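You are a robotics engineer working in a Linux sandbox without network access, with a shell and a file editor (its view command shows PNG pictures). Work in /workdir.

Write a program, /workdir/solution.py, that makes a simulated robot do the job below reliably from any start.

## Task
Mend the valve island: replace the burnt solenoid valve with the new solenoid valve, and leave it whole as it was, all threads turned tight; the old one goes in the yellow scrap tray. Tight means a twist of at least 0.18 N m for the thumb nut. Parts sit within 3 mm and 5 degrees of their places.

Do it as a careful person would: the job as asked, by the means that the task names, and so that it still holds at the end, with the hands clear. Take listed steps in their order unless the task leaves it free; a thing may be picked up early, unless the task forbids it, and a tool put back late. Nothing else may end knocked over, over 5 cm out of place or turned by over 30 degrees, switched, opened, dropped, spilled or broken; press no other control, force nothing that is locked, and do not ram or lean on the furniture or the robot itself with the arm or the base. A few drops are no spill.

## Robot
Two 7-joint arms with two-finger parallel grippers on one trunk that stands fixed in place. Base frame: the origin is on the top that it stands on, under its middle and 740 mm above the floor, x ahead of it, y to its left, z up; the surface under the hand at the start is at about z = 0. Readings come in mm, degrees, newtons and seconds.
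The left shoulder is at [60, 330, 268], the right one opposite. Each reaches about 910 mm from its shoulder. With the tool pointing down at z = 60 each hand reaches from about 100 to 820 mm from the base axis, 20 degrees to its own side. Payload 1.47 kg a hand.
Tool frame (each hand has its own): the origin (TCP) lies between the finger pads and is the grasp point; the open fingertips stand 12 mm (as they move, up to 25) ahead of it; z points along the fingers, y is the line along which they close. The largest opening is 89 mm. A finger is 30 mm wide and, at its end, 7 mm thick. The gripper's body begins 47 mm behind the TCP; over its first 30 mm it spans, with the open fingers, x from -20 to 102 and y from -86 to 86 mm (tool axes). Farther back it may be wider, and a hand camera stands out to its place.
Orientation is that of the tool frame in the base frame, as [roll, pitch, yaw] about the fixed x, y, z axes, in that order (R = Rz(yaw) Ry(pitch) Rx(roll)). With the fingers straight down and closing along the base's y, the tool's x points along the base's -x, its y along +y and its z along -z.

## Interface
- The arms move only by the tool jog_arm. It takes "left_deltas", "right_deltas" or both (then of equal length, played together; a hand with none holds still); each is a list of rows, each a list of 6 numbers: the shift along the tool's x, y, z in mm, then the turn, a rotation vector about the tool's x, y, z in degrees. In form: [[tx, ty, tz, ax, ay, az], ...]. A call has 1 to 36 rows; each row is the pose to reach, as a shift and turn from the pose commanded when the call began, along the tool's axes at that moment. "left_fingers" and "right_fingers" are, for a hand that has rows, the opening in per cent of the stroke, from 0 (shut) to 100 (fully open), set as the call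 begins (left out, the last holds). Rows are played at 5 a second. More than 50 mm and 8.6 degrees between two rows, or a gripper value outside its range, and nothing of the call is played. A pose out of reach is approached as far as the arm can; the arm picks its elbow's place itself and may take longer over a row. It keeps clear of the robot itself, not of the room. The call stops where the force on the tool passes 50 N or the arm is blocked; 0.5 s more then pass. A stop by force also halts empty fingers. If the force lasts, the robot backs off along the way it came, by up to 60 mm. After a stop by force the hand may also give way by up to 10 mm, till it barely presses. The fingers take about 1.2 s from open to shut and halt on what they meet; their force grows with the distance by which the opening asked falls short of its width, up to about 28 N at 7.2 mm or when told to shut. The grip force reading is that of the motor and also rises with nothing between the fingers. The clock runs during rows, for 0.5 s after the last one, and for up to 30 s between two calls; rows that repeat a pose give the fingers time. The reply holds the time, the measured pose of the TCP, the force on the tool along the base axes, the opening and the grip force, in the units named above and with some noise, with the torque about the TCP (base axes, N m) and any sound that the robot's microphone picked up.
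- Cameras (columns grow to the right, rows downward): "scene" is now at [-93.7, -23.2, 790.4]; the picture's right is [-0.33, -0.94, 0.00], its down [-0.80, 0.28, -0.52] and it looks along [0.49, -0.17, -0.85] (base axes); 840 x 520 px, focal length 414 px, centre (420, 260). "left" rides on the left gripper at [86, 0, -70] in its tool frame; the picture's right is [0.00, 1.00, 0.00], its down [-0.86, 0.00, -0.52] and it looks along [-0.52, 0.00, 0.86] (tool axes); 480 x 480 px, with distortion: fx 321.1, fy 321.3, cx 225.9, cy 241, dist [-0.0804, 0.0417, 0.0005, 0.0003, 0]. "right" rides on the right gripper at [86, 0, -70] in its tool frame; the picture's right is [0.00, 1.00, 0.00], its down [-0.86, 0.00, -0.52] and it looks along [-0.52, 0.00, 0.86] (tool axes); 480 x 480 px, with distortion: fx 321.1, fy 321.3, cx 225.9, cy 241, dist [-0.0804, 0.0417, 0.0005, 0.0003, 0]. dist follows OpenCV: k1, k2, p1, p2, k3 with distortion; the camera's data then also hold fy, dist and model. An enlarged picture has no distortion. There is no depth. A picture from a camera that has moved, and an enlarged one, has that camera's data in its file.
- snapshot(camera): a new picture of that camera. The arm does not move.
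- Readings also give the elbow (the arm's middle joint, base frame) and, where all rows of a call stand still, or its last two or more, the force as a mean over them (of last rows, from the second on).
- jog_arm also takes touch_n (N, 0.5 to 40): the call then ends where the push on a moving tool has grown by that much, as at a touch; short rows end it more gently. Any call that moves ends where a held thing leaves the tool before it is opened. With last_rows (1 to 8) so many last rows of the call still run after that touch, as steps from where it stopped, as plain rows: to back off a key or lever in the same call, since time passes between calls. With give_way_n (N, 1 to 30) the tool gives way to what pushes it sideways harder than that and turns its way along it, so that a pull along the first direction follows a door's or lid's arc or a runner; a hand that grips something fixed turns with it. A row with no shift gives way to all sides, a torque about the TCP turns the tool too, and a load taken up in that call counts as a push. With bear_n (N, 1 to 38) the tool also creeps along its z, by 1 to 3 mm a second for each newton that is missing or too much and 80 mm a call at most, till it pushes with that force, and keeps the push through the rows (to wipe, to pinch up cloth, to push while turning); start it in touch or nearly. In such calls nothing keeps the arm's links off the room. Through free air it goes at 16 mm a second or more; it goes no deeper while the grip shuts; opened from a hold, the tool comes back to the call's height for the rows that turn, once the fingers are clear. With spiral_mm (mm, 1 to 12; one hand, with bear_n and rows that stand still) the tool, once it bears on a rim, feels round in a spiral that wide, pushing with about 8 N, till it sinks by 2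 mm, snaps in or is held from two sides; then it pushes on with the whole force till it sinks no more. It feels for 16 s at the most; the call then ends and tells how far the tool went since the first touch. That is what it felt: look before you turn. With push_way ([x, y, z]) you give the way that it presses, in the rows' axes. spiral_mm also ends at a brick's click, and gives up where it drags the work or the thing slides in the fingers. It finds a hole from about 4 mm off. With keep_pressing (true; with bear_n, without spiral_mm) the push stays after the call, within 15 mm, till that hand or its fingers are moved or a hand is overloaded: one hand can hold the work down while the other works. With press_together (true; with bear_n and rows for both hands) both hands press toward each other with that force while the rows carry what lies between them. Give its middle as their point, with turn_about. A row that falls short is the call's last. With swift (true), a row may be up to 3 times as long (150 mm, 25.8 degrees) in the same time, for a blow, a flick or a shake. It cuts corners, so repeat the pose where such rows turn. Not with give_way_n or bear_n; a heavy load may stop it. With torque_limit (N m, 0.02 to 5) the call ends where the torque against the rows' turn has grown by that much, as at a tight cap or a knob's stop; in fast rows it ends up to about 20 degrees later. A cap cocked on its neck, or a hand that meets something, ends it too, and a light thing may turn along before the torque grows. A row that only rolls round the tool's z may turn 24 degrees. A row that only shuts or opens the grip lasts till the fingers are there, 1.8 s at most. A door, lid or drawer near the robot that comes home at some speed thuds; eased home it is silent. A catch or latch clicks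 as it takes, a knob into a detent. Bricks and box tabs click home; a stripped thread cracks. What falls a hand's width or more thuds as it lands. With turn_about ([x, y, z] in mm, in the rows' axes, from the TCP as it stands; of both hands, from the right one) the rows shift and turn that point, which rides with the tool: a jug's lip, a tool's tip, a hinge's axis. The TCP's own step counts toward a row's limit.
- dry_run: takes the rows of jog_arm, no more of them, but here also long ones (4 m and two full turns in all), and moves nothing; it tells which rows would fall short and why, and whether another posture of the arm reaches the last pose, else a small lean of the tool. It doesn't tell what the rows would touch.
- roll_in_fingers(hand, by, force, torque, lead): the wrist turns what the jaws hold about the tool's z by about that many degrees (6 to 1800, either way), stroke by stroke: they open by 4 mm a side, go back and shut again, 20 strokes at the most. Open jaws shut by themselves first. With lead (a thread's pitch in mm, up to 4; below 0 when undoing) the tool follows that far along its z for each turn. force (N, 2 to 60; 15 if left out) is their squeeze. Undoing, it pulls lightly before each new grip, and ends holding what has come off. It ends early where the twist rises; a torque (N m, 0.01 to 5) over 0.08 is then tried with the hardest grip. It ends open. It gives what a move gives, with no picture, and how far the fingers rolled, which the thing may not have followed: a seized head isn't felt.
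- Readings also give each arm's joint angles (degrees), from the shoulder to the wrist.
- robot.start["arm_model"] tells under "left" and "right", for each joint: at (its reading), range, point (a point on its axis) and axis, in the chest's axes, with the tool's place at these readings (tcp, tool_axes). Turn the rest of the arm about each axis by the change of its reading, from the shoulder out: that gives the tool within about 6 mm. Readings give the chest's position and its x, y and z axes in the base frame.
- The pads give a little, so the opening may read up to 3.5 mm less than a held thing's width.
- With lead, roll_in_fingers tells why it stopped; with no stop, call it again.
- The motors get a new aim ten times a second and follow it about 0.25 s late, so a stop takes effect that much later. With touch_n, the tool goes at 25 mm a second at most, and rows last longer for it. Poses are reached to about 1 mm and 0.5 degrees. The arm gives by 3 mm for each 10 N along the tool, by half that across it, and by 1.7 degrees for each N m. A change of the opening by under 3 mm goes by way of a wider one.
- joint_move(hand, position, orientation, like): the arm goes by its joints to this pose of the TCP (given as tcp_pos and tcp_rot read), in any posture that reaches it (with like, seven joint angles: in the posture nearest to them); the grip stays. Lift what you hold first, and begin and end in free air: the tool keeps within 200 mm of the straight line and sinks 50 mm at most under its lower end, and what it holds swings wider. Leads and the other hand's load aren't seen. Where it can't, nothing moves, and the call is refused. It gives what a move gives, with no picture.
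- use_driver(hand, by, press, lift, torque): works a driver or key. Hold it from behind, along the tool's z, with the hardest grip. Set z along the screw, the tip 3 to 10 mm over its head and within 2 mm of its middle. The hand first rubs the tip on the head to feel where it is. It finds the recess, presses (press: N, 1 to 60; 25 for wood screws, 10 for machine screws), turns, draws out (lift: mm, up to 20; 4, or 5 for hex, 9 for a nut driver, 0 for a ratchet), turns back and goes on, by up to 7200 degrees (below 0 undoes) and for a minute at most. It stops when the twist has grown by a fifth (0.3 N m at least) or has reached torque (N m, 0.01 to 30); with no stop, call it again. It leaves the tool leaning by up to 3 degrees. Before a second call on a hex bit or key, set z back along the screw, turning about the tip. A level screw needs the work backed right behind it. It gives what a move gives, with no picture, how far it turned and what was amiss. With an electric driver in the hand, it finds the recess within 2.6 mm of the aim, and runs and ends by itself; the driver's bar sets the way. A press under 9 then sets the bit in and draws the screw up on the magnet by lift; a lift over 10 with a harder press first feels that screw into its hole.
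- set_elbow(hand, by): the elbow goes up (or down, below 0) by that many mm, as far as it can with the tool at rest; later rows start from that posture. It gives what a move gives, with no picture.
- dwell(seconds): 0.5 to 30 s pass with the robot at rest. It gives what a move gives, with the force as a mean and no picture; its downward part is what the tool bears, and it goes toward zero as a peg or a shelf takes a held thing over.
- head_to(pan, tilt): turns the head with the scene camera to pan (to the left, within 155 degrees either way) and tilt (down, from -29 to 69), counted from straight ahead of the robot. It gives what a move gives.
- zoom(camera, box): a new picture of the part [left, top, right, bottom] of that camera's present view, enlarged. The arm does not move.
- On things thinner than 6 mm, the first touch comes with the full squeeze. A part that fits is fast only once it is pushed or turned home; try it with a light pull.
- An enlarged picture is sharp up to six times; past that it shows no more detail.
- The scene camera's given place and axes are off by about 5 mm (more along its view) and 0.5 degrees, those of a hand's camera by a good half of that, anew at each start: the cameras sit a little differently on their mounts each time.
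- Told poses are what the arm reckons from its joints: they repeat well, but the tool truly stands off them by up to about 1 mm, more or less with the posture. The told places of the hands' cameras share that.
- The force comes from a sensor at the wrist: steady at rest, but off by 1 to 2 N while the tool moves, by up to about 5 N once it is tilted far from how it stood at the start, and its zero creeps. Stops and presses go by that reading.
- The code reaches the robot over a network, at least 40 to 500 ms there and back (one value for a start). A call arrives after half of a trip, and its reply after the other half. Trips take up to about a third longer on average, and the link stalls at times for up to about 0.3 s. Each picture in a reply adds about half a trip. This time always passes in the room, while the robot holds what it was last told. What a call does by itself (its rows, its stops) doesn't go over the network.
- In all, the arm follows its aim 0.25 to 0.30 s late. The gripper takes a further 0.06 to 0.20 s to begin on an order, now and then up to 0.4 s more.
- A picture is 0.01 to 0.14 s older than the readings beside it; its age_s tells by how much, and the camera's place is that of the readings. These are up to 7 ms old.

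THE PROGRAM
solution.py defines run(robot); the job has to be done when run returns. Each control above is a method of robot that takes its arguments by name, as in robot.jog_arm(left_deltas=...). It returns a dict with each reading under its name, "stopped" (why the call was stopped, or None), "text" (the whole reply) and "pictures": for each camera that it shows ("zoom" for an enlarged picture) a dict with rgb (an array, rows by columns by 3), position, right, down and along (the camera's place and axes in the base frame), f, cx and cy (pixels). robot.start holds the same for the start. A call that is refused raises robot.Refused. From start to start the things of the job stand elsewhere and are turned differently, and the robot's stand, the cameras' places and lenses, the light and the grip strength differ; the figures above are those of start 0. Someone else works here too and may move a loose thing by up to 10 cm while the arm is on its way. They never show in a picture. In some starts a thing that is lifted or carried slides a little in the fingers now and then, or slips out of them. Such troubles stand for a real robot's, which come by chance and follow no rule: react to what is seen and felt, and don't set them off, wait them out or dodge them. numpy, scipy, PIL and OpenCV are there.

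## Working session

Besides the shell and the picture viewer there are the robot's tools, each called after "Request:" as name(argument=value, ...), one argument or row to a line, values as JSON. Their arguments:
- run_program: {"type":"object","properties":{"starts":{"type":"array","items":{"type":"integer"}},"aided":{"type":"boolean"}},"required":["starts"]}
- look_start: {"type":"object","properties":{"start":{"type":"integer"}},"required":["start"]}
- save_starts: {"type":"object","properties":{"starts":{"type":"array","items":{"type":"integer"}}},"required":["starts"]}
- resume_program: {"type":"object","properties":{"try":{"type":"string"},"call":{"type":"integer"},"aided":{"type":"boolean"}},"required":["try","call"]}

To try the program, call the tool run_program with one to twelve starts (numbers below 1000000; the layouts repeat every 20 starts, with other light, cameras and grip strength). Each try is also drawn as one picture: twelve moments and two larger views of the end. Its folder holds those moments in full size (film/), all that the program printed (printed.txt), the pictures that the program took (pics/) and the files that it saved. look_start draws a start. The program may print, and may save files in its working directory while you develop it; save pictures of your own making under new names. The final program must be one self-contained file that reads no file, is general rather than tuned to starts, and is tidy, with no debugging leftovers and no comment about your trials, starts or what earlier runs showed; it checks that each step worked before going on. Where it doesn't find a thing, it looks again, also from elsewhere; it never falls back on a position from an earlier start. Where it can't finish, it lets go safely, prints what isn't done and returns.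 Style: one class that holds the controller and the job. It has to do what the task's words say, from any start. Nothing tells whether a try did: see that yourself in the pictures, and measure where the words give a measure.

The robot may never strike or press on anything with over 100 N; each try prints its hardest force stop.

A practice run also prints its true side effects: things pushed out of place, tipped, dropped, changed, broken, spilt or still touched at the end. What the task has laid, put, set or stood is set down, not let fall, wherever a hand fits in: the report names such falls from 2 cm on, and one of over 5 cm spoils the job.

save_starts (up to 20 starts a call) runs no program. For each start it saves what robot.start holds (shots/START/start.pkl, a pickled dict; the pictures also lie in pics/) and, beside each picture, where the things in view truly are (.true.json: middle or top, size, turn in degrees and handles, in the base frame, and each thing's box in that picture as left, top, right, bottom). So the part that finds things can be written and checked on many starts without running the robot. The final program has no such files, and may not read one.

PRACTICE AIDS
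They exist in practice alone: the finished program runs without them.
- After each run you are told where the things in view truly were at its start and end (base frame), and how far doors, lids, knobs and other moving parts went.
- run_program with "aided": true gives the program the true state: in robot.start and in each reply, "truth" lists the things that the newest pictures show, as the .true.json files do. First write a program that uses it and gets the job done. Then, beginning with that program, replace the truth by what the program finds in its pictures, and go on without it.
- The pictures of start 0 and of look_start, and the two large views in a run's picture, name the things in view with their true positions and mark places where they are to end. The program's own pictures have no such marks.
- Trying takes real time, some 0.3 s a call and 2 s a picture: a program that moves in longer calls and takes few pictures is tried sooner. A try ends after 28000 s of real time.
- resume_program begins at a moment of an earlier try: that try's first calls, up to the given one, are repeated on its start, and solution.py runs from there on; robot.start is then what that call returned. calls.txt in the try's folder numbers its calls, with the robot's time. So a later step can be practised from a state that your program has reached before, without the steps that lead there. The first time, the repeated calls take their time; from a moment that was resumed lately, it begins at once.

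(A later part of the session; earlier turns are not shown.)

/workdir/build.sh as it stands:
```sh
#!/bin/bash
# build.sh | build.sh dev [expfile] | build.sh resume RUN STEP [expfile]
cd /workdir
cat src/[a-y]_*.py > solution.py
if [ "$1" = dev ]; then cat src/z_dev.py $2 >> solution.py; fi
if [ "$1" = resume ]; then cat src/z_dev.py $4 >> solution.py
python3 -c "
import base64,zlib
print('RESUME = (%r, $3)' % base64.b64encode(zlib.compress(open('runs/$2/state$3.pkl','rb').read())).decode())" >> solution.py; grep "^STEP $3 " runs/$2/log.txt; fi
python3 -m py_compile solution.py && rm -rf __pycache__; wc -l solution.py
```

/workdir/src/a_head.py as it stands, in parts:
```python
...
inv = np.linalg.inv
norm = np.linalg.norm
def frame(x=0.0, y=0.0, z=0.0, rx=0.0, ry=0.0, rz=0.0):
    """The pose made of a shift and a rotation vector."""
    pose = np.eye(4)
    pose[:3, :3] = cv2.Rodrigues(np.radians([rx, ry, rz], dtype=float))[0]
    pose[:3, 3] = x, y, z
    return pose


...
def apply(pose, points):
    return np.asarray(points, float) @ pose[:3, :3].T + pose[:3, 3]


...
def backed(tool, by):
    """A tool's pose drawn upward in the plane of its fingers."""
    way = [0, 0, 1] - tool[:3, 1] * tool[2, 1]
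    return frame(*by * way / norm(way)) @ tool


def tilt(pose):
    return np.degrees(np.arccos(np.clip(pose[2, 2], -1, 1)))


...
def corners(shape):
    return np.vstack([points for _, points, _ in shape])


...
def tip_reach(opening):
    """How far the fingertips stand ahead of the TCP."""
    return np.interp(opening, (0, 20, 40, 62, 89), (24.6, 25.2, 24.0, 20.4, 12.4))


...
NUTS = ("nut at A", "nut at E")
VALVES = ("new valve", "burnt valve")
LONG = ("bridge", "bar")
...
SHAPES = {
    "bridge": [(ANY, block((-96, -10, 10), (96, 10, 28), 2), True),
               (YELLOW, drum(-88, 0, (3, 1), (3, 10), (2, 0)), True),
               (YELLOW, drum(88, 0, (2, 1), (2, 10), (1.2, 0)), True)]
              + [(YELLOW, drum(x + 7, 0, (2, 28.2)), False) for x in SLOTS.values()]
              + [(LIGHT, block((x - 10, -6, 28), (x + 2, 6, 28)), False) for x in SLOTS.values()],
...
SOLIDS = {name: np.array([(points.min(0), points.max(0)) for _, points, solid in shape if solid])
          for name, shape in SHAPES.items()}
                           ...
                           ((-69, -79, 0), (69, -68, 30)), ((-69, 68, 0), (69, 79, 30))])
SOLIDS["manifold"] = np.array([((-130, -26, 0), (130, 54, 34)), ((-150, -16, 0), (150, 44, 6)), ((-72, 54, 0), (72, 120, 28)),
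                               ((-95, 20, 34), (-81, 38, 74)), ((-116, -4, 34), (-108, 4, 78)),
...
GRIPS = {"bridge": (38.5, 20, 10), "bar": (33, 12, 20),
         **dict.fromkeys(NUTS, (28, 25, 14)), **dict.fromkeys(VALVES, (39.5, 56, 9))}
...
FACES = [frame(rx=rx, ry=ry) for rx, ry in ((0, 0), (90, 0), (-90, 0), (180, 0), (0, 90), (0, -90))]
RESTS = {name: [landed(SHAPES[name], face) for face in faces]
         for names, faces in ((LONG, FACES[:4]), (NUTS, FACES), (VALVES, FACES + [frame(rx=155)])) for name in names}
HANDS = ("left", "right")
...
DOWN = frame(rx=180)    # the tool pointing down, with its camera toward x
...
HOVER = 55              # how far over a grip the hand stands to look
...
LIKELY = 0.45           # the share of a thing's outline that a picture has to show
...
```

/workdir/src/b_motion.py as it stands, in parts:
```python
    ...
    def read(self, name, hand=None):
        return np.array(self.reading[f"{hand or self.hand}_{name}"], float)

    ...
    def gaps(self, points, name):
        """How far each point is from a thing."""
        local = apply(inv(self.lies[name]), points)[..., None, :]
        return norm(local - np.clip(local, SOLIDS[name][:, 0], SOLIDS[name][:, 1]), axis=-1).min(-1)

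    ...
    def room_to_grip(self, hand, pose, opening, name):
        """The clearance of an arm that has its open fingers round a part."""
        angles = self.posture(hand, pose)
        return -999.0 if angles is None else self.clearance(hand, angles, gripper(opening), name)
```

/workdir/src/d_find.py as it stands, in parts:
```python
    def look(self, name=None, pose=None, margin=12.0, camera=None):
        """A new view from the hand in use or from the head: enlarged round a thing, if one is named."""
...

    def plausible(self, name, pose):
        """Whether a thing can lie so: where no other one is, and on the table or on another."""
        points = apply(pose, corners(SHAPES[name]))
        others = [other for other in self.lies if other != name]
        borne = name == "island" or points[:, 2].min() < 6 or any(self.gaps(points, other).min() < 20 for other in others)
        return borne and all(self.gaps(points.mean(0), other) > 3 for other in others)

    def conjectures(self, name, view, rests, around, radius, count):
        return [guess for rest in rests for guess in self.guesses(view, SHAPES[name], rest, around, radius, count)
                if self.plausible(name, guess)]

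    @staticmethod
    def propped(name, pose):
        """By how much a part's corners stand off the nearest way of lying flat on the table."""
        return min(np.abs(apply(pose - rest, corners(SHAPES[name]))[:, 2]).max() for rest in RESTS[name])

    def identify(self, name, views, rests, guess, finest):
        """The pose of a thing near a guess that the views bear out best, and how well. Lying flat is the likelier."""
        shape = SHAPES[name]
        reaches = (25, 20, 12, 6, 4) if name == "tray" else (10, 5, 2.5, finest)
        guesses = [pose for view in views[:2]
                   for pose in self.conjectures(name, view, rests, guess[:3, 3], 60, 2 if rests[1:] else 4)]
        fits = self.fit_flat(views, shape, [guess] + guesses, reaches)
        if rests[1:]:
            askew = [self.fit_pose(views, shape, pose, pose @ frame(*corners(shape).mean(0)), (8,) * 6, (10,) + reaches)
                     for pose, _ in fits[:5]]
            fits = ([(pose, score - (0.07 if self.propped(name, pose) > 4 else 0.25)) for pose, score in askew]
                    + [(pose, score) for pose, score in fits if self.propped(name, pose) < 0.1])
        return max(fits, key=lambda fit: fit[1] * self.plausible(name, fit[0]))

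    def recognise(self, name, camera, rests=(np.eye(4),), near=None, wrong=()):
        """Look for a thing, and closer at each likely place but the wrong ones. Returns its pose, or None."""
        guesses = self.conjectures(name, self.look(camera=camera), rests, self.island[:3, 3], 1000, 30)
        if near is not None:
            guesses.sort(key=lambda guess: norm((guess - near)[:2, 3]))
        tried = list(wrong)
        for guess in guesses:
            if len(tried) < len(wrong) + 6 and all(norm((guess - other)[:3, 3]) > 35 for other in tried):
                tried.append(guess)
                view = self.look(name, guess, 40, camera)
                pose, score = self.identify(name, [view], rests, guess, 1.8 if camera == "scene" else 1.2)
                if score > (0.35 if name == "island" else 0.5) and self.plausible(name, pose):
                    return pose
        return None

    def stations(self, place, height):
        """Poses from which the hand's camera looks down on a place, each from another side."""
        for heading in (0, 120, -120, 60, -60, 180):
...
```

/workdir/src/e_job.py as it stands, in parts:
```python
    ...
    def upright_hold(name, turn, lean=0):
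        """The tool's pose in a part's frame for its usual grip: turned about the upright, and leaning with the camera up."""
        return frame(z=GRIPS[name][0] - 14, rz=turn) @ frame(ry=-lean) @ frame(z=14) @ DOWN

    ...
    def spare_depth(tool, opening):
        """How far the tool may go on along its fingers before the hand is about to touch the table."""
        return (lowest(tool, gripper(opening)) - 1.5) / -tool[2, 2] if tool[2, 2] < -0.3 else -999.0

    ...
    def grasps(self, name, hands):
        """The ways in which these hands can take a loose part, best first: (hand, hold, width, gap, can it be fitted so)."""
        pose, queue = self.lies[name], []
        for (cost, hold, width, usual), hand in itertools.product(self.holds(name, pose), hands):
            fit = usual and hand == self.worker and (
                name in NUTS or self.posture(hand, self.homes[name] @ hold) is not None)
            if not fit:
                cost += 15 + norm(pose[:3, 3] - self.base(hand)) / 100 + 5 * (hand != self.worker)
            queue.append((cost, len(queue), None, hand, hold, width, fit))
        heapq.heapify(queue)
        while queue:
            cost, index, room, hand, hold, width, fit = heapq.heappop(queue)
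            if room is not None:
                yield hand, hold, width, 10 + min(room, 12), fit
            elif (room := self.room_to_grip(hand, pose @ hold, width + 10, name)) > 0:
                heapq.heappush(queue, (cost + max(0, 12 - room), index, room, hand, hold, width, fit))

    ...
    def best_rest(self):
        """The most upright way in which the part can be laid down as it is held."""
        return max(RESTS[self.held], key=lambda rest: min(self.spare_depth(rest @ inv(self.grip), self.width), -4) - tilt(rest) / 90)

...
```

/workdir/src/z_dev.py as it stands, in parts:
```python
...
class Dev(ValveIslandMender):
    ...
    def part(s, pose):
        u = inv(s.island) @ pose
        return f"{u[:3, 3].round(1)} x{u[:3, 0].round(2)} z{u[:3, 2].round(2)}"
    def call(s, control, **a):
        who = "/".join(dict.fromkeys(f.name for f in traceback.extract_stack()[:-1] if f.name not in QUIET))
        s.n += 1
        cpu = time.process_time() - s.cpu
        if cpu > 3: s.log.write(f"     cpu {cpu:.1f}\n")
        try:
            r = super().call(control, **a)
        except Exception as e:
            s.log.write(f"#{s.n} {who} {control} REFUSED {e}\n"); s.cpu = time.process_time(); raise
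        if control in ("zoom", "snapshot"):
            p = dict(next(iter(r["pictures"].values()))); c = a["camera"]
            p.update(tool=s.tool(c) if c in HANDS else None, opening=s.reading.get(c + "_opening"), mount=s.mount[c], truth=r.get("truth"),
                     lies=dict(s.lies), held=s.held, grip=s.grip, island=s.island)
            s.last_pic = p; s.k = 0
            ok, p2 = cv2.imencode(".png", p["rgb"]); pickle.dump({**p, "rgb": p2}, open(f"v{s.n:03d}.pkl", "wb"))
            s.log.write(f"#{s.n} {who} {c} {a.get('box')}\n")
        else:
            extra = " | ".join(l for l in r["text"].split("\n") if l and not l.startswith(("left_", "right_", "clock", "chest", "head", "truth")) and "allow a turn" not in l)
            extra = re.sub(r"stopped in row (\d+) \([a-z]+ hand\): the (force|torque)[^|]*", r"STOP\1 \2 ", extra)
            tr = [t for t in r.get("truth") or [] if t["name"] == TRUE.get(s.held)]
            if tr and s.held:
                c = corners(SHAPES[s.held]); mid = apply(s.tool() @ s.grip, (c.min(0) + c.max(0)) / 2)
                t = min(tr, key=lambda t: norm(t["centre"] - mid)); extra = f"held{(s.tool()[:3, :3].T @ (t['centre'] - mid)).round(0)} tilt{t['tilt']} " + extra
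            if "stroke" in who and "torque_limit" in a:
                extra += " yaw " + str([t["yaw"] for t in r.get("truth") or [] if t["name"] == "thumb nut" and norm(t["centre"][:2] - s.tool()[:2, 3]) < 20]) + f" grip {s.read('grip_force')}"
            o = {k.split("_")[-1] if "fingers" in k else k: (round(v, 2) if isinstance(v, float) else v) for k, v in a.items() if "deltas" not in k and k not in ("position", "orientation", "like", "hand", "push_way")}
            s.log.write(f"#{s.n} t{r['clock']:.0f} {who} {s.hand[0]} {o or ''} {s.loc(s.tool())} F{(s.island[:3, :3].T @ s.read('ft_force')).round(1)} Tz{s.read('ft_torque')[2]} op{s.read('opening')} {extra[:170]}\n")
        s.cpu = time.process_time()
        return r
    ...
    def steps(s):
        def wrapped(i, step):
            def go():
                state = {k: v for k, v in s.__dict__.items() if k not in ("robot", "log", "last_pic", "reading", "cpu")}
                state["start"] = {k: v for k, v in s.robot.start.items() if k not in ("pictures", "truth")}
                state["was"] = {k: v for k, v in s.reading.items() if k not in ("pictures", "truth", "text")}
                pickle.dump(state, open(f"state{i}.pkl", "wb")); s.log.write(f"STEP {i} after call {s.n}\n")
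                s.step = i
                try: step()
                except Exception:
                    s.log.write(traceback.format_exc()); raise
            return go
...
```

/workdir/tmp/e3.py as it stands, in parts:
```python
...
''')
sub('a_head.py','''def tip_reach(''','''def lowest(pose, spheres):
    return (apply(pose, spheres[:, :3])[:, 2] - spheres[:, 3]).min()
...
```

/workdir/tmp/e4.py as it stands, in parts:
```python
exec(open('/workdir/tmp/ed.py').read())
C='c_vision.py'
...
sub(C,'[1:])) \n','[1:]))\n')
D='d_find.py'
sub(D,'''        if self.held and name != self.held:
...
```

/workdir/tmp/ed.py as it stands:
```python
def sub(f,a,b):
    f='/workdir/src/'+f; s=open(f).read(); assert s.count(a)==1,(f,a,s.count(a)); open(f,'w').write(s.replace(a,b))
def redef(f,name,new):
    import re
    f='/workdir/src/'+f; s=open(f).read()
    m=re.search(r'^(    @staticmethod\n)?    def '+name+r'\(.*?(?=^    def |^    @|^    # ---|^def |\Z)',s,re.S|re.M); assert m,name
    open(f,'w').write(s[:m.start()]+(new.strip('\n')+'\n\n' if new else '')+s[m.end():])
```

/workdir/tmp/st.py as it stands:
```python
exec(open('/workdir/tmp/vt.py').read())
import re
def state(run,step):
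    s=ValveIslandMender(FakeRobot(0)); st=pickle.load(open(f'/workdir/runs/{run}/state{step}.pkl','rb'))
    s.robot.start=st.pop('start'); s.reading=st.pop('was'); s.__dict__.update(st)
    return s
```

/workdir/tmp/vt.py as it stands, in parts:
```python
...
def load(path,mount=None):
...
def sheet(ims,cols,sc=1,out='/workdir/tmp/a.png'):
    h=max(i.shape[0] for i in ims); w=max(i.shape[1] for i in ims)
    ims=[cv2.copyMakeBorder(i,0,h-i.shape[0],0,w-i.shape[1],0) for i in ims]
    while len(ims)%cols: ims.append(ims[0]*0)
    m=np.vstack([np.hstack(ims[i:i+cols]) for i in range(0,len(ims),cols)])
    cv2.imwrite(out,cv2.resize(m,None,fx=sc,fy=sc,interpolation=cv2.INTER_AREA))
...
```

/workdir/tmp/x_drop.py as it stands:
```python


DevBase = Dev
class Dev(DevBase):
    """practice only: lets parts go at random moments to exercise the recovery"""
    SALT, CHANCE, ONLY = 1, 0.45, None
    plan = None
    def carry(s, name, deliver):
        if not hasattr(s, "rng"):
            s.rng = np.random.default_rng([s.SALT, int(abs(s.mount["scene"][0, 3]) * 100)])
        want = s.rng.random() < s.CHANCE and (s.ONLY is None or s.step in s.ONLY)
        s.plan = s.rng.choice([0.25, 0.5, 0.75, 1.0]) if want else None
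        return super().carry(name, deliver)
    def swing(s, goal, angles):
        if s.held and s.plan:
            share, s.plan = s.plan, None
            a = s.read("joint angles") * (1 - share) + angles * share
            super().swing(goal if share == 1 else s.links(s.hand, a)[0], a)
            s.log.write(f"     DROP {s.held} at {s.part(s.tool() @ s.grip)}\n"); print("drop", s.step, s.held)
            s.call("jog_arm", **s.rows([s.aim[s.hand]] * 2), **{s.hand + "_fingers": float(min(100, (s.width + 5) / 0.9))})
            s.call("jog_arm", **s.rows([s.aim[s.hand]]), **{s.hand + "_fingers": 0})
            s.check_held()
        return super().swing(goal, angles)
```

```bash
cd /workdir && cat > tmp/pv.py <<'E'
# pv.py RUN n n n ... : montage of recorded views (overlay if there is one)
import sys,os
exec(open('/workdir/tmp/vt.py').read())
run=sys.argv[1]; ims=[]
for n in sys.argv[2:]:
    if ':' in n: run,n=n.split(':')
    f=f'/workdir/runs/{run}/f{int(n):03d}.jpg'
    if os.path.exists(f): im=cv2.imread(f)
    else:
        p=pickle.load(open(f'/workdir/runs/{run}/v{int(n):03d}.pkl','rb')); im=cv2.imdecode(p['rgb'],1)[:,:,::-1].copy(); cv2.putText(im,n,(5,20),0,.6,(0,0,255),2)
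    k=480/max(im.shape[:2]); ims.append(cv2.resize(im,None,fx=k,fy=k,interpolation=cv2.INTER_AREA))
sheet(ims,min(4,len(ims)),float(os.environ.get('S',.8)))
E
for s in 0 1 2 33; do echo "== $s"; awk '/DROP/{buf=""} {buf=buf"\n"$0} END{print buf}' runs/026_start$s/log.txt | grep -E "^#.*look" | grep -E "0, 0, (480, 480|840)|examine" | awk '{printf "%s(%s) ", $1, ($2 ~ /examine/ ? "ex" : $3)}'; echo; done
```

```text
== 0
#151(right) #154(ex) #156(ex) #158(ex) 
== 1
#250(right) #255(ex) #257(ex) #259(ex) 
== 2
#76(right) #82(right) #88(ex) 
== 33
#196(right) #202(ex) #204(ex) #206(ex) #208(right) #216(right) #220(ex) #222(ex) #224(ex) #225(scene) #228(ex) #230(ex) #232(ex) #234(right) #237(ex) #239(ex) #241(ex) #243(right) #248(ex) #250(ex) #252(ex) #254(right) #262(right) #264(scene) #267(ex) #269(ex) #271(ex) #274(scene) #283(scene) #289(ex) #291(ex) #293(ex) #296(scene) #305(scene) #308(scene) 
```

```bash
cd /workdir && python3 tmp/pv.py 026_start0 151 158 026_start1:250 259 026_start2:76 82 88 026_start33:196 208 216 225 264
```

```text
(no output)
```

View /workdir/tmp/a.png

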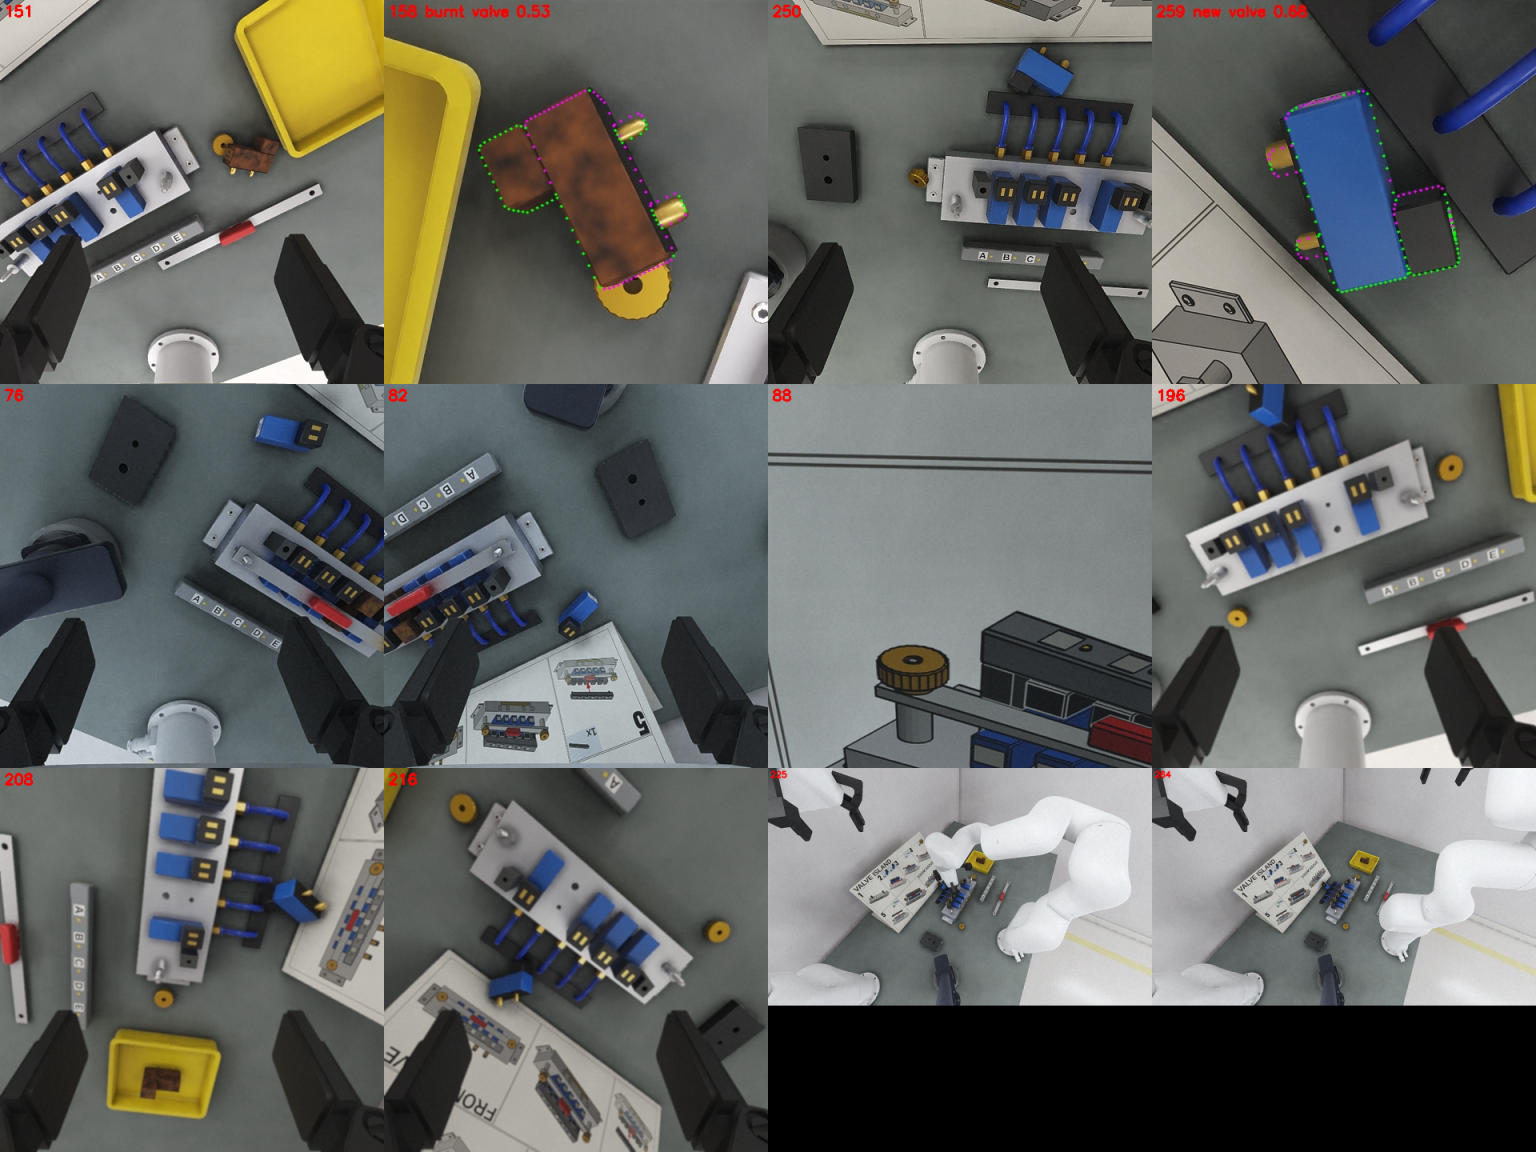

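```bash
cd /workdir && cat > tmp/e1.py <<'E'
exec(open('/workdir/tmp/ed.py').read())
redef('d_find.py','plausible','''
    def plausible(self, name, pose):
        """Whether a thing can lie so: where no other one is, and on the table or on something level."""
        points = apply(pose, corners(SHAPES[name]))
        others = [other for other in self.lies if other != name]
        borne = name == "island" or points[:, 2].min() < 6 or any(
            self.gaps(points, other).min() < 20 for other in others if other != "leaflet")
        return borne and all(self.gaps(points.mean(0), other) > 3 for other in others)

    def explained(self, name, view, pose):
        """Whether the line of sight through a guess of a thing meets another one, which it may well show instead."""
        eye, middle = view["camera"][:3, 3], apply(pose, corners(SHAPES[name]).mean(0))
        end = eye + (middle - eye) * eye[2] / max(eye[2] - middle[2], 1)
        return any(self.gaps(np.linspace(eye, end, 150), other).min() < 3 for other in self.lies if other != name)
''')
redef('d_find.py','recognise','''
    def recognise(self, name, camera, rests=(np.eye(4),), near=None, wrong=()):
        """Look for a thing, and closer at each likely place but the wrong ones. Returns its pose, or None."""
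        view = self.look(camera=camera)
        guesses = self.conjectures(name, view, rests, self.island[:3, 3], 1000, 60)
        if near is not None:
            guesses.sort(key=lambda guess: norm((guess - near)[:2, 3]) + 1000 * self.explained(name, view, guess))
        tried = list(wrong)
        for guess in guesses:
            if len(tried) < len(wrong) + 6 and all(norm((guess - other)[:3, 3]) > 35 for other in tried):
                tried.append(guess)
                pose, score = self.identify(name, [self.look(name, guess, 40, camera)], rests, guess,
                                            1.8 if camera == "scene" else 1.2)
                if score > (0.35 if name == "island" else LIKELY) and self.plausible(name, pose):
                    return pose
        return None
''')
redef('e_job.py','holds','''
    @staticmethod
    def pinched(name, hold):
        """From where to where a part reaches between the pads, with the fingertips at a pose in its frame."""
        pads = apply(hold, np.mgrid[-15:16:3, 0:1, -40:1:4].reshape(3, -1).T)[:, None]
        low, high, across = SOLIDS[name][:, 0], SOLIDS[name][:, 1], np.abs(hold[:3, 1]) > 0.5
        between = np.all((pads > low) & (pads < high) | across, axis=2).any(0)
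        reach = (SOLIDS[name][between | (np.arange(len(low)) == 0)] - hold[:3, 3]) @ hold[:3, 1]
        return reach.min(), reach.max()

    def holds(self, name, pose):
        """Ways to hold a part that lies so: (cost, the tool's pose in the part's frame, width, is it the usual grip).

        The other grips cost the more, the less they bite and the more tipped they have to leave the part.
        """
        if tilt(pose) < 45:
            leans = (0, 8, -8, 15) if name in VALVES else (0,)
            for turn, lean in itertools.product(range(0, 360, 90 if name in NUTS else 180), leans):
                yield abs(lean) / 8, self.upright_hold(name, turn, lean), GRIPS[name][1], True
        middle = frame(*SOLIDS[name][0].mean(0)) @ max(FACES, key=lambda face: (pose @ face)[2, 2])
        offsets = [(along, 0) for along in (-55, 55, 0)] if name in LONG else [(0, shift) for shift in range(-9, 10, 3)]
        for turn, lean, (along, shift) in itertools.product(range(0, 360, 90), range(-30, 61, 15), offsets):
            tips = middle @ frame(rz=turn) @ frame(along, ry=-lean) @ frame(shift) @ DOWN
            low, high = self.pinched(name, tips @ frame(z=3))
            width = high - low
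            hold = tips @ frame(y=(low + high) / 2, z=-tip_reach(width))
            for rest in sorted(RESTS[name], key=tilt) if width < 60 else []:
                most = min(10, self.spare_depth(pose @ hold, width), self.spare_depth(rest @ hold, width))
                for depth in np.arange(most, -3, -5):
                    cost = 10 + tilt(rest) / 4 - min(depth, 15 - abs(shift), 6) - depth / 10 + abs(lean) / 15
                    yield cost + 5 * (name in LONG and not along), hold @ frame(z=depth), width, False
                if most > -3:
                    break
''')
sub('e_job.py','''            elif (room := self.room_to_grip(hand, pose @ hold, width + 10, name)) > 0:
                heapq.heappush(queue, (cost + max(0, 12 - room), index, room, hand, hold, width, fit))''','''            elif (room := self.room_to_grip(hand, pose @ hold, width + 10, name)) > -4:
                cost += max(0, 12 - room) + 100 * (room <= 0)
                heapq.heappush(queue, (cost, index, room, hand, hold, width, fit))''')
sub('a_head.py','((-72, 54, 0), (72, 120, 28))','((-69, 54, 0), (69, 112, 26))')
sub('z_dev.py','''                except Exception:
                    s.log.write(traceback.format_exc()); raise''','''                except Exception as e:
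                    s.log.write("FAILED " + repr(e) + " " + " ".join(f"{f.name}:{f.lineno}" for f in traceback.extract_tb(e.__traceback__)) + "\\n")
                    state.update({k: v for k, v in s.__dict__.items() if k in state}, was={k: v for k, v in s.reading.items() if k not in ("pictures", "truth", "text")})
                    pickle.dump(state, open("state99.pkl", "wb")); raise''')
E
python3 tmp/e1.py; cat > tmp/t22.py <<'E'
exec(open('/workdir/tmp/st.py').read())
def pose_of(s,p,x,z):
    z=np.array(z,float); z/=norm(z); x=np.array(x,float); x-=z*(x@z); x/=norm(x); m=frame(*p); m[:3,:3]=np.c_[x,np.cross(z,x),z]; return s.island@m
def show(s,name,k=5):
    t=time.time(); n=0
    for hand,hold,width,gap,fit in s.grasps(name,HANDS):
        T=s.lies[name]@hold; s.held,s.width,s.grip=name,width,inv(hold)
        print('  ',hand,'hold',hold[:3,3].round(1),'y',hold[:3,1].round(1),'lean',round(180-tilt(T)),'w',round(width,1),'gap',round(gap,1),'hover',round(s.room_to_grip(hand,backed(T,HOVER),89,name)),'rest tilt',round(tilt(s.best_rest())),f'{time.time()-t:.1f}s'); s.held=None
        n+=1
        if n>=k: break
    if not n: print('  none',time.time()-t)
if __name__=='__main__':
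    for run,step,vv,name,p,x,z in (('026_start0',6,158,'burnt valve',[189.9,-46.8,16.9],[.2,-.23,.95],[.72,.69,.02]),('026_start1',7,259,'new valve',[-22.1,165.3,10],[0,0,1],[-.4,-.92,0])):
        s=state(run,step); s.lies=pickle.load(open(f'/workdir/runs/{run}/v{vv}.pkl','rb'))['lies']; s.lies[name]=pose_of(s,p,x,z); print(run); show(s,name)
E
python3 tmp/t22.py
```

```text
026_start0
   right hold [25.9 -9.  16.5] y [0. 0. 1.] lean 18 w 33.0 gap 11.9 hover 54 rest tilt 90 3.9s
   right hold [25.9 -9.  16.5] y [ 0. -0. -1.] lean 18 w 33.0 gap 11.9 hover 54 rest tilt 90 3.9s
   right hold [15.9 -9.  16.5] y [ 0. -0. -1.] lean 18 w 33.0 gap 6.9 hover 45 rest tilt 90 4.4s
   right hold [15.9 -9.  16.5] y [0. 0. 1.] lean 18 w 33.0 gap 6.9 hover 45 rest tilt 90 4.4s
   right hold [20.9 -9.  16.5] y [0. 0. 1.] lean 18 w 33.0 gap 9.4 hover 49 rest tilt 90 4.4s
026_start1
   right hold [16.   0.  22.4] y [ 0. -1.  0.] lean 15 w 56.0 gap 11.3 hover 26 rest tilt 90 1.6s
   right hold [17.5  0.  21. ] y [ 0. -1.  0.] lean 30 w 56.0 gap 11.7 hover 27 rest tilt 90 1.6s
   right hold [20.9  0.  20.6] y [ 0. -1.  0.] lean 15 w 56.0 gap 12.9 hover 27 rest tilt 90 1.9s
   left hold [12.9 -0.  21.2] y [ 0.  1. -0.] lean 0 w 56.0 gap 11.2 hover 24 rest tilt 90 1.9s
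   right hold [20.9  0.  17.5] y [ 0. -1.  0.] lean 15 w 56.0 gap 10.5 hover 25 rest tilt 90 2.0s
```

```bash
cd /workdir && cat > tmp/rec.sh <<'E'
#!/bin/bash
# digest of recoveries
for R in "$@"; do echo "== $R"; awk '/^STEP/{on=0; st=$2} /DROP|recover/{if(!on) print "-- step " st; on=1} on' runs/$R/log.txt | grep -E "^--|DROP|FOUND|grasp |FAILED|SLID|REFUSED|stops so far.*STOP|pass_over/close_on/fingers|ident3" | sed -E 's/\[ +/[/g; s/  +/ /g; s/ d\[[^]]*\] at \[[^]]*\] x\[[^]]*\] z\[[^]]*\]//; s/ y\[[^]]*\]//; s/ x\[[^]]*\]//' | cut -c1-${W:-130}; done
E
chmod +x tmp/rec.sh; tmp/rec.sh 026_start1 026_start3 026_start12
```

```text
== 026_start1
-- step 2
 DROP nut at A at [-145.2 -33.4 75.9] z[0.02 -0.01 1. ]
 ident3 nut at A 0.66 err[-1. -0.7 -2.5] truetilt44
 FOUND nut at A [-159.8 16.2 0. ] z[0. 0. 1.]
-- step 3
 DROP nut at E at [151.3 7.3 85.9] z[-0. 0.01 1. ]
 ident3 nut at A 0.87 err[1.1 0. -0.5] truetilt27
 FOUND nut at E [153.8 23.9 2.7] z[0.43 -0. 0.9 ]
 grasp nut at E right hold[0. 0. 28.] z[0. -0. -1.] w25 gap14 fit True
-- step 6
 DROP burnt valve at [224.7 37.5 108.6] z[-0. -0. 1.]
 ident3 burnt valve 0.64 err[0.2 0.3 -0.6] truetilt90
 FOUND burnt valve [126.3 -161.5 15.4] z[0.27 0.96 -0. ]
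 grasp burnt valve right hold[24.8 -0. 25.2] z[-0.87 0. -0.5 ] w56 gap14 fit False
 ident3 burnt valve 0.91 err[0.1 0.1 -0.4] truetilt0
 FOUND burnt valve [319.1 -259.9 0. ] z[0. 0. 1.]
 grasp burnt valve right hold[0. 0. 39.5] z[0. 0. -1.] w56 gap22 fit True
-- step 7
 DROP new valve at [-127.8 78.8 81.3] z[-0.01 0. 1. ]
 ident3 new valve 0.68 err[-0.1 -0.2 -2. ] truetilt86
 FOUND new valve [-22.1 165.3 10. ] z[-0.4 -0.92 0. ]
 r = super().approach(name); s.log.write(f" grasp {name} {s.hand} hold{r[0][:3, 3].round(1)} z{r[0][:3, 2].round(2)} y{r[0][:3, 1]
== 026_start3
-- step 1
 DROP bridge at [106.9 -63.9 98.9] z[-0. -0. 1.]
 ident3 bridge 0.97 err[-0.1 -0.2 0.1] truetilt0
 FOUND bridge [106.8 -63.7 -0. ] z[0. 0. 1.]
-- step 4
 DROP bar at [50.4 -23.9 86.9] z[0. -0. 1.]
 ident3 bar 0.87 err[0.2 -0. -1.1] truetilt13
 FOUND bar [52.5 -86.1 14.2] z[-0.04 0.24 0.97]
 grasp bar right hold[55. 0. 26.6] z[0. -0. -1.] w16 gap11 fit False
 ident3 bar 0.96 err[-0.2 0.2 0. ] truetilt0
 FOUND bar [149.2 -142.5 0. ] z[0. 0. 1.]
-- step 8
 DROP bar at [-0.2 -0.2 96.5] z[0. -0. 1.]
 ident3 bar 0.69 err[-0.7 -0.2 0.7] truetilt0
 FOUND bar [-0.6 0.5 58.7] z[-0. 0. 1.]
-- step 9
 DROP nut at A at [-170.3 -6.3 89.1] z[-0. 0. 1.]
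 ident3 nut at A 0.86 err[-0.7 -0.2 -0.5] truetilt0
 FOUND nut at A [-162.5 -88. 0. ] z[0. 0. 1.]
 grasp nut at A right hold[0. 0. 28.] z[0. -0. -1.] w25 gap22 fit True
-- step 10
 DROP nut at E at [148.8 1.3 92.4] z[0.01 -0. 1. ]
 ident3 nut at A 0.88 err[-0.2 -0.5 1. ] truetilt34
 FOUND nut at E [152.8 7.9 4.7] z[0.54 -0.05 0.84]
 grasp nut at E right hold[8.4 -0. 29.4] z[-0.26 0. -0.97] w25 gap17 fit False
 ident3 nut at A 0.90 err[-0.6 0.1 -0.5] truetilt0
 FOUND nut at E [180.5 80.2 0. ] z[0. 0. 1.]
 grasp nut at E right hold[0. 0. 28.] z[0. -0. -1.] w25 gap22 fit True
== 026_start12
-- step 2
 DROP nut at A at [-167.5 27.2 59.4] z[-0.02 -0.01 1. ]
 ident3 nut at A 0.91 err[-0.5 -0.3 -0.5] truetilt0
 FOUND nut at A [-172.5 25.7 0. ] z[0. 0. 1.]
-- step 4
 ident3 bar 0.71 err[-0.1 0.3 -0.1] truetilt0
 FOUND bar [0.4 -0.1 57.9] z[0. -0. 1.]
-- step 6
 DROP burnt valve at [159.2 43.1 102.4] z[-0. 0. 1.]
 ident3 burnt valve 0.53 err[0.7 0.3 -4. ] truetilt90
 FOUND burnt valve [250. 46.2 28. ] z[0.66 0.75 0. ]
 grasp burnt valve left hold[0. 22.1 27.1] z[-0. -0.87 -0.5 ] w20 gap13 fit False
 ident3 burnt valve 0.38 err[12.1 11.2 8.7] truetilt90
 ident3 burnt valve 0.50 err[0.8 0.3 -4. ] truetilt90
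 FOUND burnt valve [250. 46.3 28. ] z[0.66 0.75 0. ]
 grasp burnt valve left hold[0. 22.1 27.1] z[-0. -0.87 -0.5 ] w20 gap13 fit False
 ident3 burnt valve 0.47 err[0.6 -0.1 -4. ] truetilt90
 FOUND burnt valve [249.9 45.9 28. ] z[0.66 0.75 0. ]
 grasp burnt valve left hold[0. 22.1 27.1] z[-0. -0.87 -0.5 ] w20 gap13 fit False
 ident3 burnt valve 0.53 err[0.4 0.4 0.1] truetilt90
 FOUND burnt valve [249.5 46.5 32. ] z[0.66 0.75 0. ]
 grasp burnt valve left hold[0. 22.1 27.1] z[-0. -0.87 -0.5 ] w20 gap15 fit False
 ident3 burnt valve 0.93 err[0.1 -0.4 -0.4] truetilt0
 FOUND burnt valve [349.5 190.8 0. ] z[0. 0. 1.]
 grasp burnt valve left hold[0. 0. 39.5] z[0. -0. -1.] w56 gap22 fit True
```

```bash
cd /workdir && sed -i 's/self.propped(name, pose) > 4 else/self.propped(name, pose) > 3 else/' src/d_find.py && sed -i 's/SALT, CHANCE, ONLY = 1, 0.45/SALT, CHANCE, ONLY = 2, 0.45/' tmp/x_drop.py && ./build.sh dev tmp/x_drop.py
```

```text
1501 solution.py
```

Request:
run_program(
  starts=[4,6,7,8,10,11],
  aided=true,
)

```text
start 4: the program ran to its end; ended at 1032 s after 490 calls; force stops 0; side effects: none; picture: runs/027_start4/film.png
truly, at the start (base frame, mm): clamp bar middle [345.0, -178.0, 69.0], turned -45.0 degrees; solenoid valve middle [308.0, -124.0, 50.0], turned -45.0 degrees; solenoid valve middle [331.0, -147.0, 50.0], turned -45.0 degrees; solenoid valve middle [354.0, -170.0, 50.0], turned -45.0 degrees; new solenoid valve middle [221.0, 115.0, 25.0], turned -151.0 degrees; solenoid valve middle [399.0, -215.0, 50.0], turned -45.0 degrees; thumb nut middle [266.0, -99.0, 72.0], turned -45.0 degrees; thumb nut middle [424.0, -257.0, 72.0], turned -45.0 degrees; contact bridge middle [366.0, -158.0, 78.0], turned -45.0 degrees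; burnt solenoid valve middle [376.0, -192.0, 50.0], turned -45.0 degrees; yellow scrap tray top [573.0, -375.0, 4.0], turned -45.0 degrees; leaflet middle [498.0, 44.0, 133.0], turned -46.0 degrees; scrap tray middle [573.0, -375.0, 15.0], turned -45.0 degrees; valve holder middle [170.0, 28.0, 8.0], turned -45.0 degrees
truly, at the end (base frame, mm): clamp bar middle [345.0, -178.0, 69.0], turned -45.0 degrees; solenoid valve middle [308.0, -124.0, 50.0], turned -45.0 degrees; solenoid valve middle [331.0, -147.0, 50.0], turned -45.0 degrees; solenoid valve middle [354.0, -170.0, 50.0], turned -45.0 degrees; solenoid valve middle [399.0, -215.0, 50.0], turned -45.0 degrees; thumb nut middle [237.0, 175.0, 12.0], turned 90.0 degrees; thumb nut middle [473.0, -318.0, 8.0], turned -105.0 degrees; contact bridge middle [288.0, -235.0, 14.0], turned -45.0 degrees; burnt solenoid valve middle [572.0, -375.0, 29.0], turned 135.0 degrees; yellow scrap tray top [573.0, -375.0, 4.0], turned -45.0 degrees; valve holder middle [170.0, 28.0, 8.0], turned -45.0 degrees; leaflet middle [499.0, 45.0, 133.0], turned -46.0 degrees
drop 4 bar
The bar slipped out of the fingers.
drop 6 burnt valve
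The burnt valve slipped out of the fingers.
drop 9 nut at A
The nut at A slipped out of the fingers.
The nut at A has slid far in the fingers.
The nut at A has slid far in the fingers.
Stopped: there is no room for the nut at A. Not done: tighten the nut at A; tighten the nut at E; plug the contact bridge on.
there is no room for the nut at A

start 6: the program crashed; ended at 221 s after 100 calls; force stops 0; side effects: vi nut0 is still touched; picture: runs/027_start6/film.png
truly, at the start (base frame, mm): clamp bar middle [345.0, -108.0, 69.0], turned -45.0 degrees; solenoid valve middle [308.0, -54.0, 50.0], turned -45.0 degrees; solenoid valve middle [331.0, -76.0, 50.0], turned -45.0 degrees; solenoid valve middle [354.0, -99.0, 50.0], turned -45.0 degrees; new solenoid valve middle [267.0, -149.0, 25.0], turned 14.0 degrees; solenoid valve middle [399.0, -144.0, 50.0], turned -45.0 degrees; thumb nut middle [266.0, -28.0, 72.0], turned -45.0 degrees; thumb nut middle [424.0, -187.0, 72.0], turned -45.0 degrees; contact bridge middle [366.0, -87.0, 78.0], turned -45.0 degrees; burnt solenoid valve middle [376.0, -122.0, 50.0], turned -45.0 degrees; yellow scrap tray top [573.0, -304.0, 4.0], turned -45.0 degrees; leaflet middle [533.0, 40.0, 133.0], turned -46.0 degrees; valve holder middle [170.0, 99.0, 8.0], turned -45.0 degrees; scrap tray middle [573.0, -304.0, 15.0], turned -45.0 degrees
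truly, at the end (base frame, mm): clamp bar middle [345.0, -108.0, 69.0], turned -45.0 degrees; solenoid valve middle [308.0, -54.0, 50.0], turned -45.0 degrees; solenoid valve middle [331.0, -76.0, 50.0], turned -45.0 degrees; solenoid valve middle [354.0, -99.0, 50.0], turned -45.0 degrees; new solenoid valve middle [267.0, -149.0, 25.0], turned 14.0 degrees; solenoid valve middle [399.0, -144.0, 50.0], turned -45.0 degrees; thumb nut middle [266.0, 195.0, 260.0], turned 157.0 degrees; thumb nut middle [424.0, -187.0, 72.0], turned -45.0 degrees; contact bridge middle [389.0, -290.0, 14.0], turned -45.0 degrees; burnt solenoid valve middle [376.0, -122.0, 50.0], turned -45.0 degrees; yellow scrap tray top [573.0, -304.0, 4.0], turned -45.0 degrees; valve holder middle [170.0, 99.0, 8.0], turned -45.0 degrees; leaflet middle [533.0, 40.0, 133.0], turned -46.0 degrees
drop 2 nut at A
The nut at A slipped out of the fingers.
Stopped: the arm cannot reach its goal. Not done: take the nut at A off; take the nut at E off; take the clamp bar off; find the burnt valve; put the burnt valve in the tray; plug the new valve in; lay the clamp bar on; tighten the nut at A; tighten the nut at E; plug the contact bridge on.
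the arm cannot reach its goal
Traceback (most recent call last):
  File "solution.py", line 1478, in run
    d.mend()
    ~~~~~~^^
  File "solution.py", line 1352, in mend
    self.let_go()
    ~~~~~~~~~~~^^
  File "solution.py", line 1325, in let_go
    self.feel(-self.tool()[2, 3], 4, 5)
    ~~~~~~~~~^^^^^^^^^^^^^^^^^^^^^^^^^^
  File "solution.py", line 257, in feel
    if self.play(self.line(goal, step) + [goal], touch_n=force):
       ~~~~~~~~~^^^^^^^^^^^^^^^^^^^^^^^^^^^^^^^^^^^^^^^^^^^^^^^
  File "solution.py", line 237, in play
    raise RuntimeError("the arm cannot reach its goal")
RuntimeError: the arm cannot reach its goal

start 7: the program ran to its end; ended at 588 s after 291 calls; force stops 0; side effects: none; picture: runs/027_start7/film.png
truly, at the start (base frame, mm): clamp bar middle [368.0, -220.0, 69.0], turned -90.0 degrees; solenoid valve middle [380.0, -156.0, 50.0], turned -90.0 degrees; solenoid valve middle [380.0, -188.0, 50.0], turned -90.0 degrees; solenoid valve middle [380.0, -220.0, 50.0], turned -90.0 degrees; new solenoid valve middle [277.0, -83.0, 25.0], turned -32.0 degrees; solenoid valve middle [380.0, -284.0, 50.0], turned -90.0 degrees; thumb nut middle [368.0, -108.0, 72.0], turned -90.0 degrees; thumb nut middle [368.0, -332.0, 72.0], turned -90.0 degrees; contact bridge middle [397.0, -220.0, 78.0], turned -90.0 degrees; burnt solenoid valve middle [380.0, -252.0, 50.0], turned -90.0 degrees; yellow scrap tray top [390.0, -520.0, 4.0], turned -90.0 degrees; valve holder middle [390.0, 50.0, 8.0], turned -90.0 degrees; leaflet middle [629.0, -117.0, 133.0], turned -98.0 degrees; scrap tray middle [390.0, -520.0, 15.0], turned -90.0 degrees
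truly, at the end (base frame, mm): clamp bar middle [326.0, -181.0, 11.0], turned -90.0 degrees; solenoid valve middle [380.0, -156.0, 50.0], turned -90.0 degrees; solenoid valve middle [380.0, -188.0, 50.0], turned -90.0 degrees; solenoid valve middle [380.0, -220.0, 50.0], turned -90.0 degrees; new solenoid valve middle [380.0, -252.0, 50.0], turned -90.0 degrees; solenoid valve middle [380.0, -284.0, 50.0], turned -90.0 degrees; thumb nut middle [311.0, -33.0, 8.0], turned -99.0 degrees; thumb nut middle [370.0, -409.0, 8.0], turned 64.0 degrees; contact bridge middle [289.0, -271.0, 14.0], turned -90.0 degrees; burnt solenoid valve middle [390.0, -521.0, 29.0], turned 90.0 degrees; yellow scrap tray top [390.0, -520.0, 4.0], turned -90.0 degrees; valve holder middle [390.0, 50.0, 8.0], turned -90.0 degrees; leaflet middle [629.0, -117.0, 133.0], turned -98.0 degrees; scrap tray middle [390.0, -520.0, 15.0], turned -90.0 degrees
drop 1 bridge
The bridge slipped out of the fingers.
drop 2 nut at A
The nut at A slipped out of the fingers.
drop 4 bar
The bar slipped out of the fingers.
drop 6 burnt valve
The burnt valve slipped out of the fingers.
drop 8 bar
The bar slipped out of the fingers.
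Stopped: no hand can get at the bar. Not done: lay the clamp bar on; tighten the nut at A; tighten the nut at E; plug the contact bridge on.

start 8: the program ran to its end; ended at 630 s after 267 calls; force stops 0; side effects: vi burnt was dropped, not set down; picture: runs/027_start8/film.png
truly, at the start (base frame, mm): clamp bar middle [274.0, -108.0, 69.0], turned -45.0 degrees; solenoid valve middle [238.0, -54.0, 50.0], turned -45.0 degrees; solenoid valve middle [260.0, -76.0, 50.0], turned -45.0 degrees; solenoid valve middle [283.0, -99.0, 50.0], turned -45.0 degrees; new solenoid valve middle [222.0, 107.0, 25.0], turned 153.0 degrees; solenoid valve middle [328.0, -144.0, 50.0], turned -45.0 degrees; thumb nut middle [195.0, -28.0, 72.0], turned -45.0 degrees; thumb nut middle [354.0, -187.0, 72.0], turned -45.0 degrees; contact bridge middle [295.0, -87.0, 78.0], turned -45.0 degrees; burnt solenoid valve middle [305.0, -122.0, 50.0], turned -45.0 degrees; yellow scrap tray top [502.0, -304.0, 4.0], turned -45.0 degrees; leaflet middle [523.0, 9.0, 133.0], turned -49.0 degrees; scrap tray middle [502.0, -304.0, 15.0], turned -45.0 degrees
truly, at the end (base frame, mm): clamp bar middle [336.0, -313.0, 11.0], turned -45.0 degrees; solenoid valve middle [238.0, -54.0, 50.0], turned -45.0 degrees; solenoid valve middle [260.0, -76.0, 50.0], turned -45.0 degrees; solenoid valve middle [283.0, -99.0, 50.0], turned -45.0 degrees; new solenoid valve middle [222.0, 107.0, 25.0], turned 153.0 degrees; solenoid valve middle [328.0, -144.0, 50.0], turned -45.0 degrees; thumb nut middle [157.0, 12.0, 8.0], turned -110.0 degrees; thumb nut middle [255.0, -336.0, 8.0], turned -49.0 degrees; contact bridge middle [182.0, -128.0, 14.0], turned -45.0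 degrees; burnt solenoid valve middle [468.0, -301.0, 14.0], turned -95.0 degrees; yellow scrap tray top [501.0, -302.0, 4.0], turned -46.0 degrees; scrap tray middle [501.0, -302.0, 15.0], turned -46.0 degrees; leaflet middle [523.0, 9.0, 133.0], turned -49.0 degrees
drop 2 nut at A
The nut at A slipped out of the fingers.
drop 3 nut at E
The nut at E slipped out of the fingers.
drop 6 burnt valve
The burnt valve slipped out of the fingers.
Stopped: the burnt valve cannot be gripped. Not done: put the burnt valve in the tray; plug the new valve in; lay the clamp bar on; tighten the nut at A; tighten the nut at E; plug the contact bridge on.

start 10: the program ran to its end; ended at 886 s after 368 calls; force stops 0; side effects: none; picture: runs/027_start10/film.png
truly, at the start (base frame, mm): clamp bar middle [274.0, -108.0, 69.0], turned -45.0 degrees; solenoid valve middle [238.0, -54.0, 50.0], turned -45.0 degrees; solenoid valve middle [260.0, -76.0, 50.0], turned -45.0 degrees; solenoid valve middle [283.0, -99.0, 50.0], turned -45.0 degrees; new solenoid valve middle [143.0, -84.0, 25.0], turned -6.0 degrees; solenoid valve middle [328.0, -144.0, 50.0], turned -45.0 degrees; thumb nut middle [195.0, -28.0, 72.0], turned -45.0 degrees; thumb nut middle [354.0, -187.0, 72.0], turned -45.0 degrees; contact bridge middle [295.0, -87.0, 78.0], turned -45.0 degrees; burnt solenoid valve middle [305.0, -122.0, 50.0], turned -45.0 degrees; yellow scrap tray top [502.0, -304.0, 4.0], turned -45.0 degrees; leaflet middle [469.0, 59.0, 133.0], turned -39.0 degrees; scrap tray middle [502.0, -304.0, 15.0], turned -45.0 degrees
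truly, at the end (base frame, mm): clamp bar middle [275.0, -108.0, 69.0], turned -45.0 degrees; solenoid valve middle [238.0, -54.0, 50.0], turned -45.0 degrees; solenoid valve middle [260.0, -76.0, 50.0], turned -45.0 degrees; solenoid valve middle [283.0, -99.0, 50.0], turned -45.0 degrees; new solenoid valve middle [306.0, -122.0, 50.0], turned -45.0 degrees; solenoid valve middle [328.0, -144.0, 50.0], turned -45.0 degrees; thumb nut middle [245.0, 144.0, 8.0], turned 160.0 degrees; thumb nut middle [415.0, -234.0, 8.0], turned 114.0 degrees; contact bridge middle [290.0, -263.0, 14.0], turned 135.0 degrees; burnt solenoid valve middle [502.0, -304.0, 29.0], turned 135.0 degrees; yellow scrap tray top [502.0, -304.0, 4.0], turned -45.0 degrees; valve holder middle [99.0, 99.0, 8.0], turned -45.0 degrees; leaflet middle [476.0, 69.0, 133.0], turned -41.0 degrees
drop 1 bridge
The bridge slipped out of the fingers.
The bar slipped out of the fingers.
drop 9 nut at A
The nut at A slipped out of the fingers.
Stopped: there is no room for the nut at A. Not done: tighten the nut at A; tighten the nut at E; plug the contact bridge on.
there is no room for the nut at A

start 11: the program ran to its end; ended at 771 s after 324 calls; force stops 0; side effects: none; picture: runs/027_start11/film.png
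truly, at the start (base frame, mm): clamp bar middle [274.0, -108.0, 69.0], turned -45.0 degrees; solenoid valve middle [238.0, -54.0, 50.0], turned -45.0 degrees; solenoid valve middle [260.0, -76.0, 50.0], turned -45.0 degrees; solenoid valve middle [283.0, -99.0, 50.0], turned -45.0 degrees; new solenoid valve middle [212.0, 98.0, 25.0], turned 29.0 degrees; solenoid valve middle [328.0, -144.0, 50.0], turned -45.0 degrees; thumb nut middle [195.0, -28.0, 72.0], turned -45.0 degrees; thumb nut middle [354.0, -187.0, 72.0], turned -45.0 degrees; contact bridge middle [295.0, -87.0, 78.0], turned -45.0 degrees; burnt solenoid valve middle [305.0, -122.0, 50.0], turned -45.0 degrees; yellow scrap tray top [502.0, -304.0, 4.0], turned -45.0 degrees; leaflet middle [492.0, 54.0, 133.0], turned -43.0 degrees; scrap tray middle [502.0, -304.0, 15.0], turned -45.0 degrees; valve holder middle [99.0, 99.0, 8.0], turned -45.0 degrees
truly, at the end (base frame, mm): clamp bar middle [275.0, -107.0, 69.0], turned -45.0 degrees; solenoid valve middle [238.0, -54.0, 50.0], turned -45.0 degrees; solenoid valve middle [260.0, -76.0, 50.0], turned -45.0 degrees; solenoid valve middle [283.0, -99.0, 50.0], turned -45.0 degrees; new solenoid valve middle [306.0, -122.0, 50.0], turned -45.0 degrees; solenoid valve middle [328.0, -144.0, 50.0], turned -45.0 degrees; thumb nut middle [189.0, 8.0, 17.0], turned -82.0 degrees; thumb nut middle [416.0, -234.0, 8.0], turned 115.0 degrees; contact bridge middle [182.0, -129.0, 14.0], turned -45.0 degrees; burnt solenoid valve middle [502.0, -304.0, 29.0], turned 135.0 degrees; yellow scrap tray top [502.0, -304.0, 4.0], turned -45.0 degrees; valve holder middle [99.0, 99.0, 8.0], turned -45.0 degrees; leaflet middle [492.0, 54.0, 133.0],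 turned -43.0 degrees
drop 2 nut at A
The nut at A slipped out of the fingers.
drop 9 nut at A
The nut at A slipped out of the fingers.
Stopped: the nut at A cannot be gripped. Not done: tighten the nut at A; tighten the nut at E; plug the contact bridge on.
```

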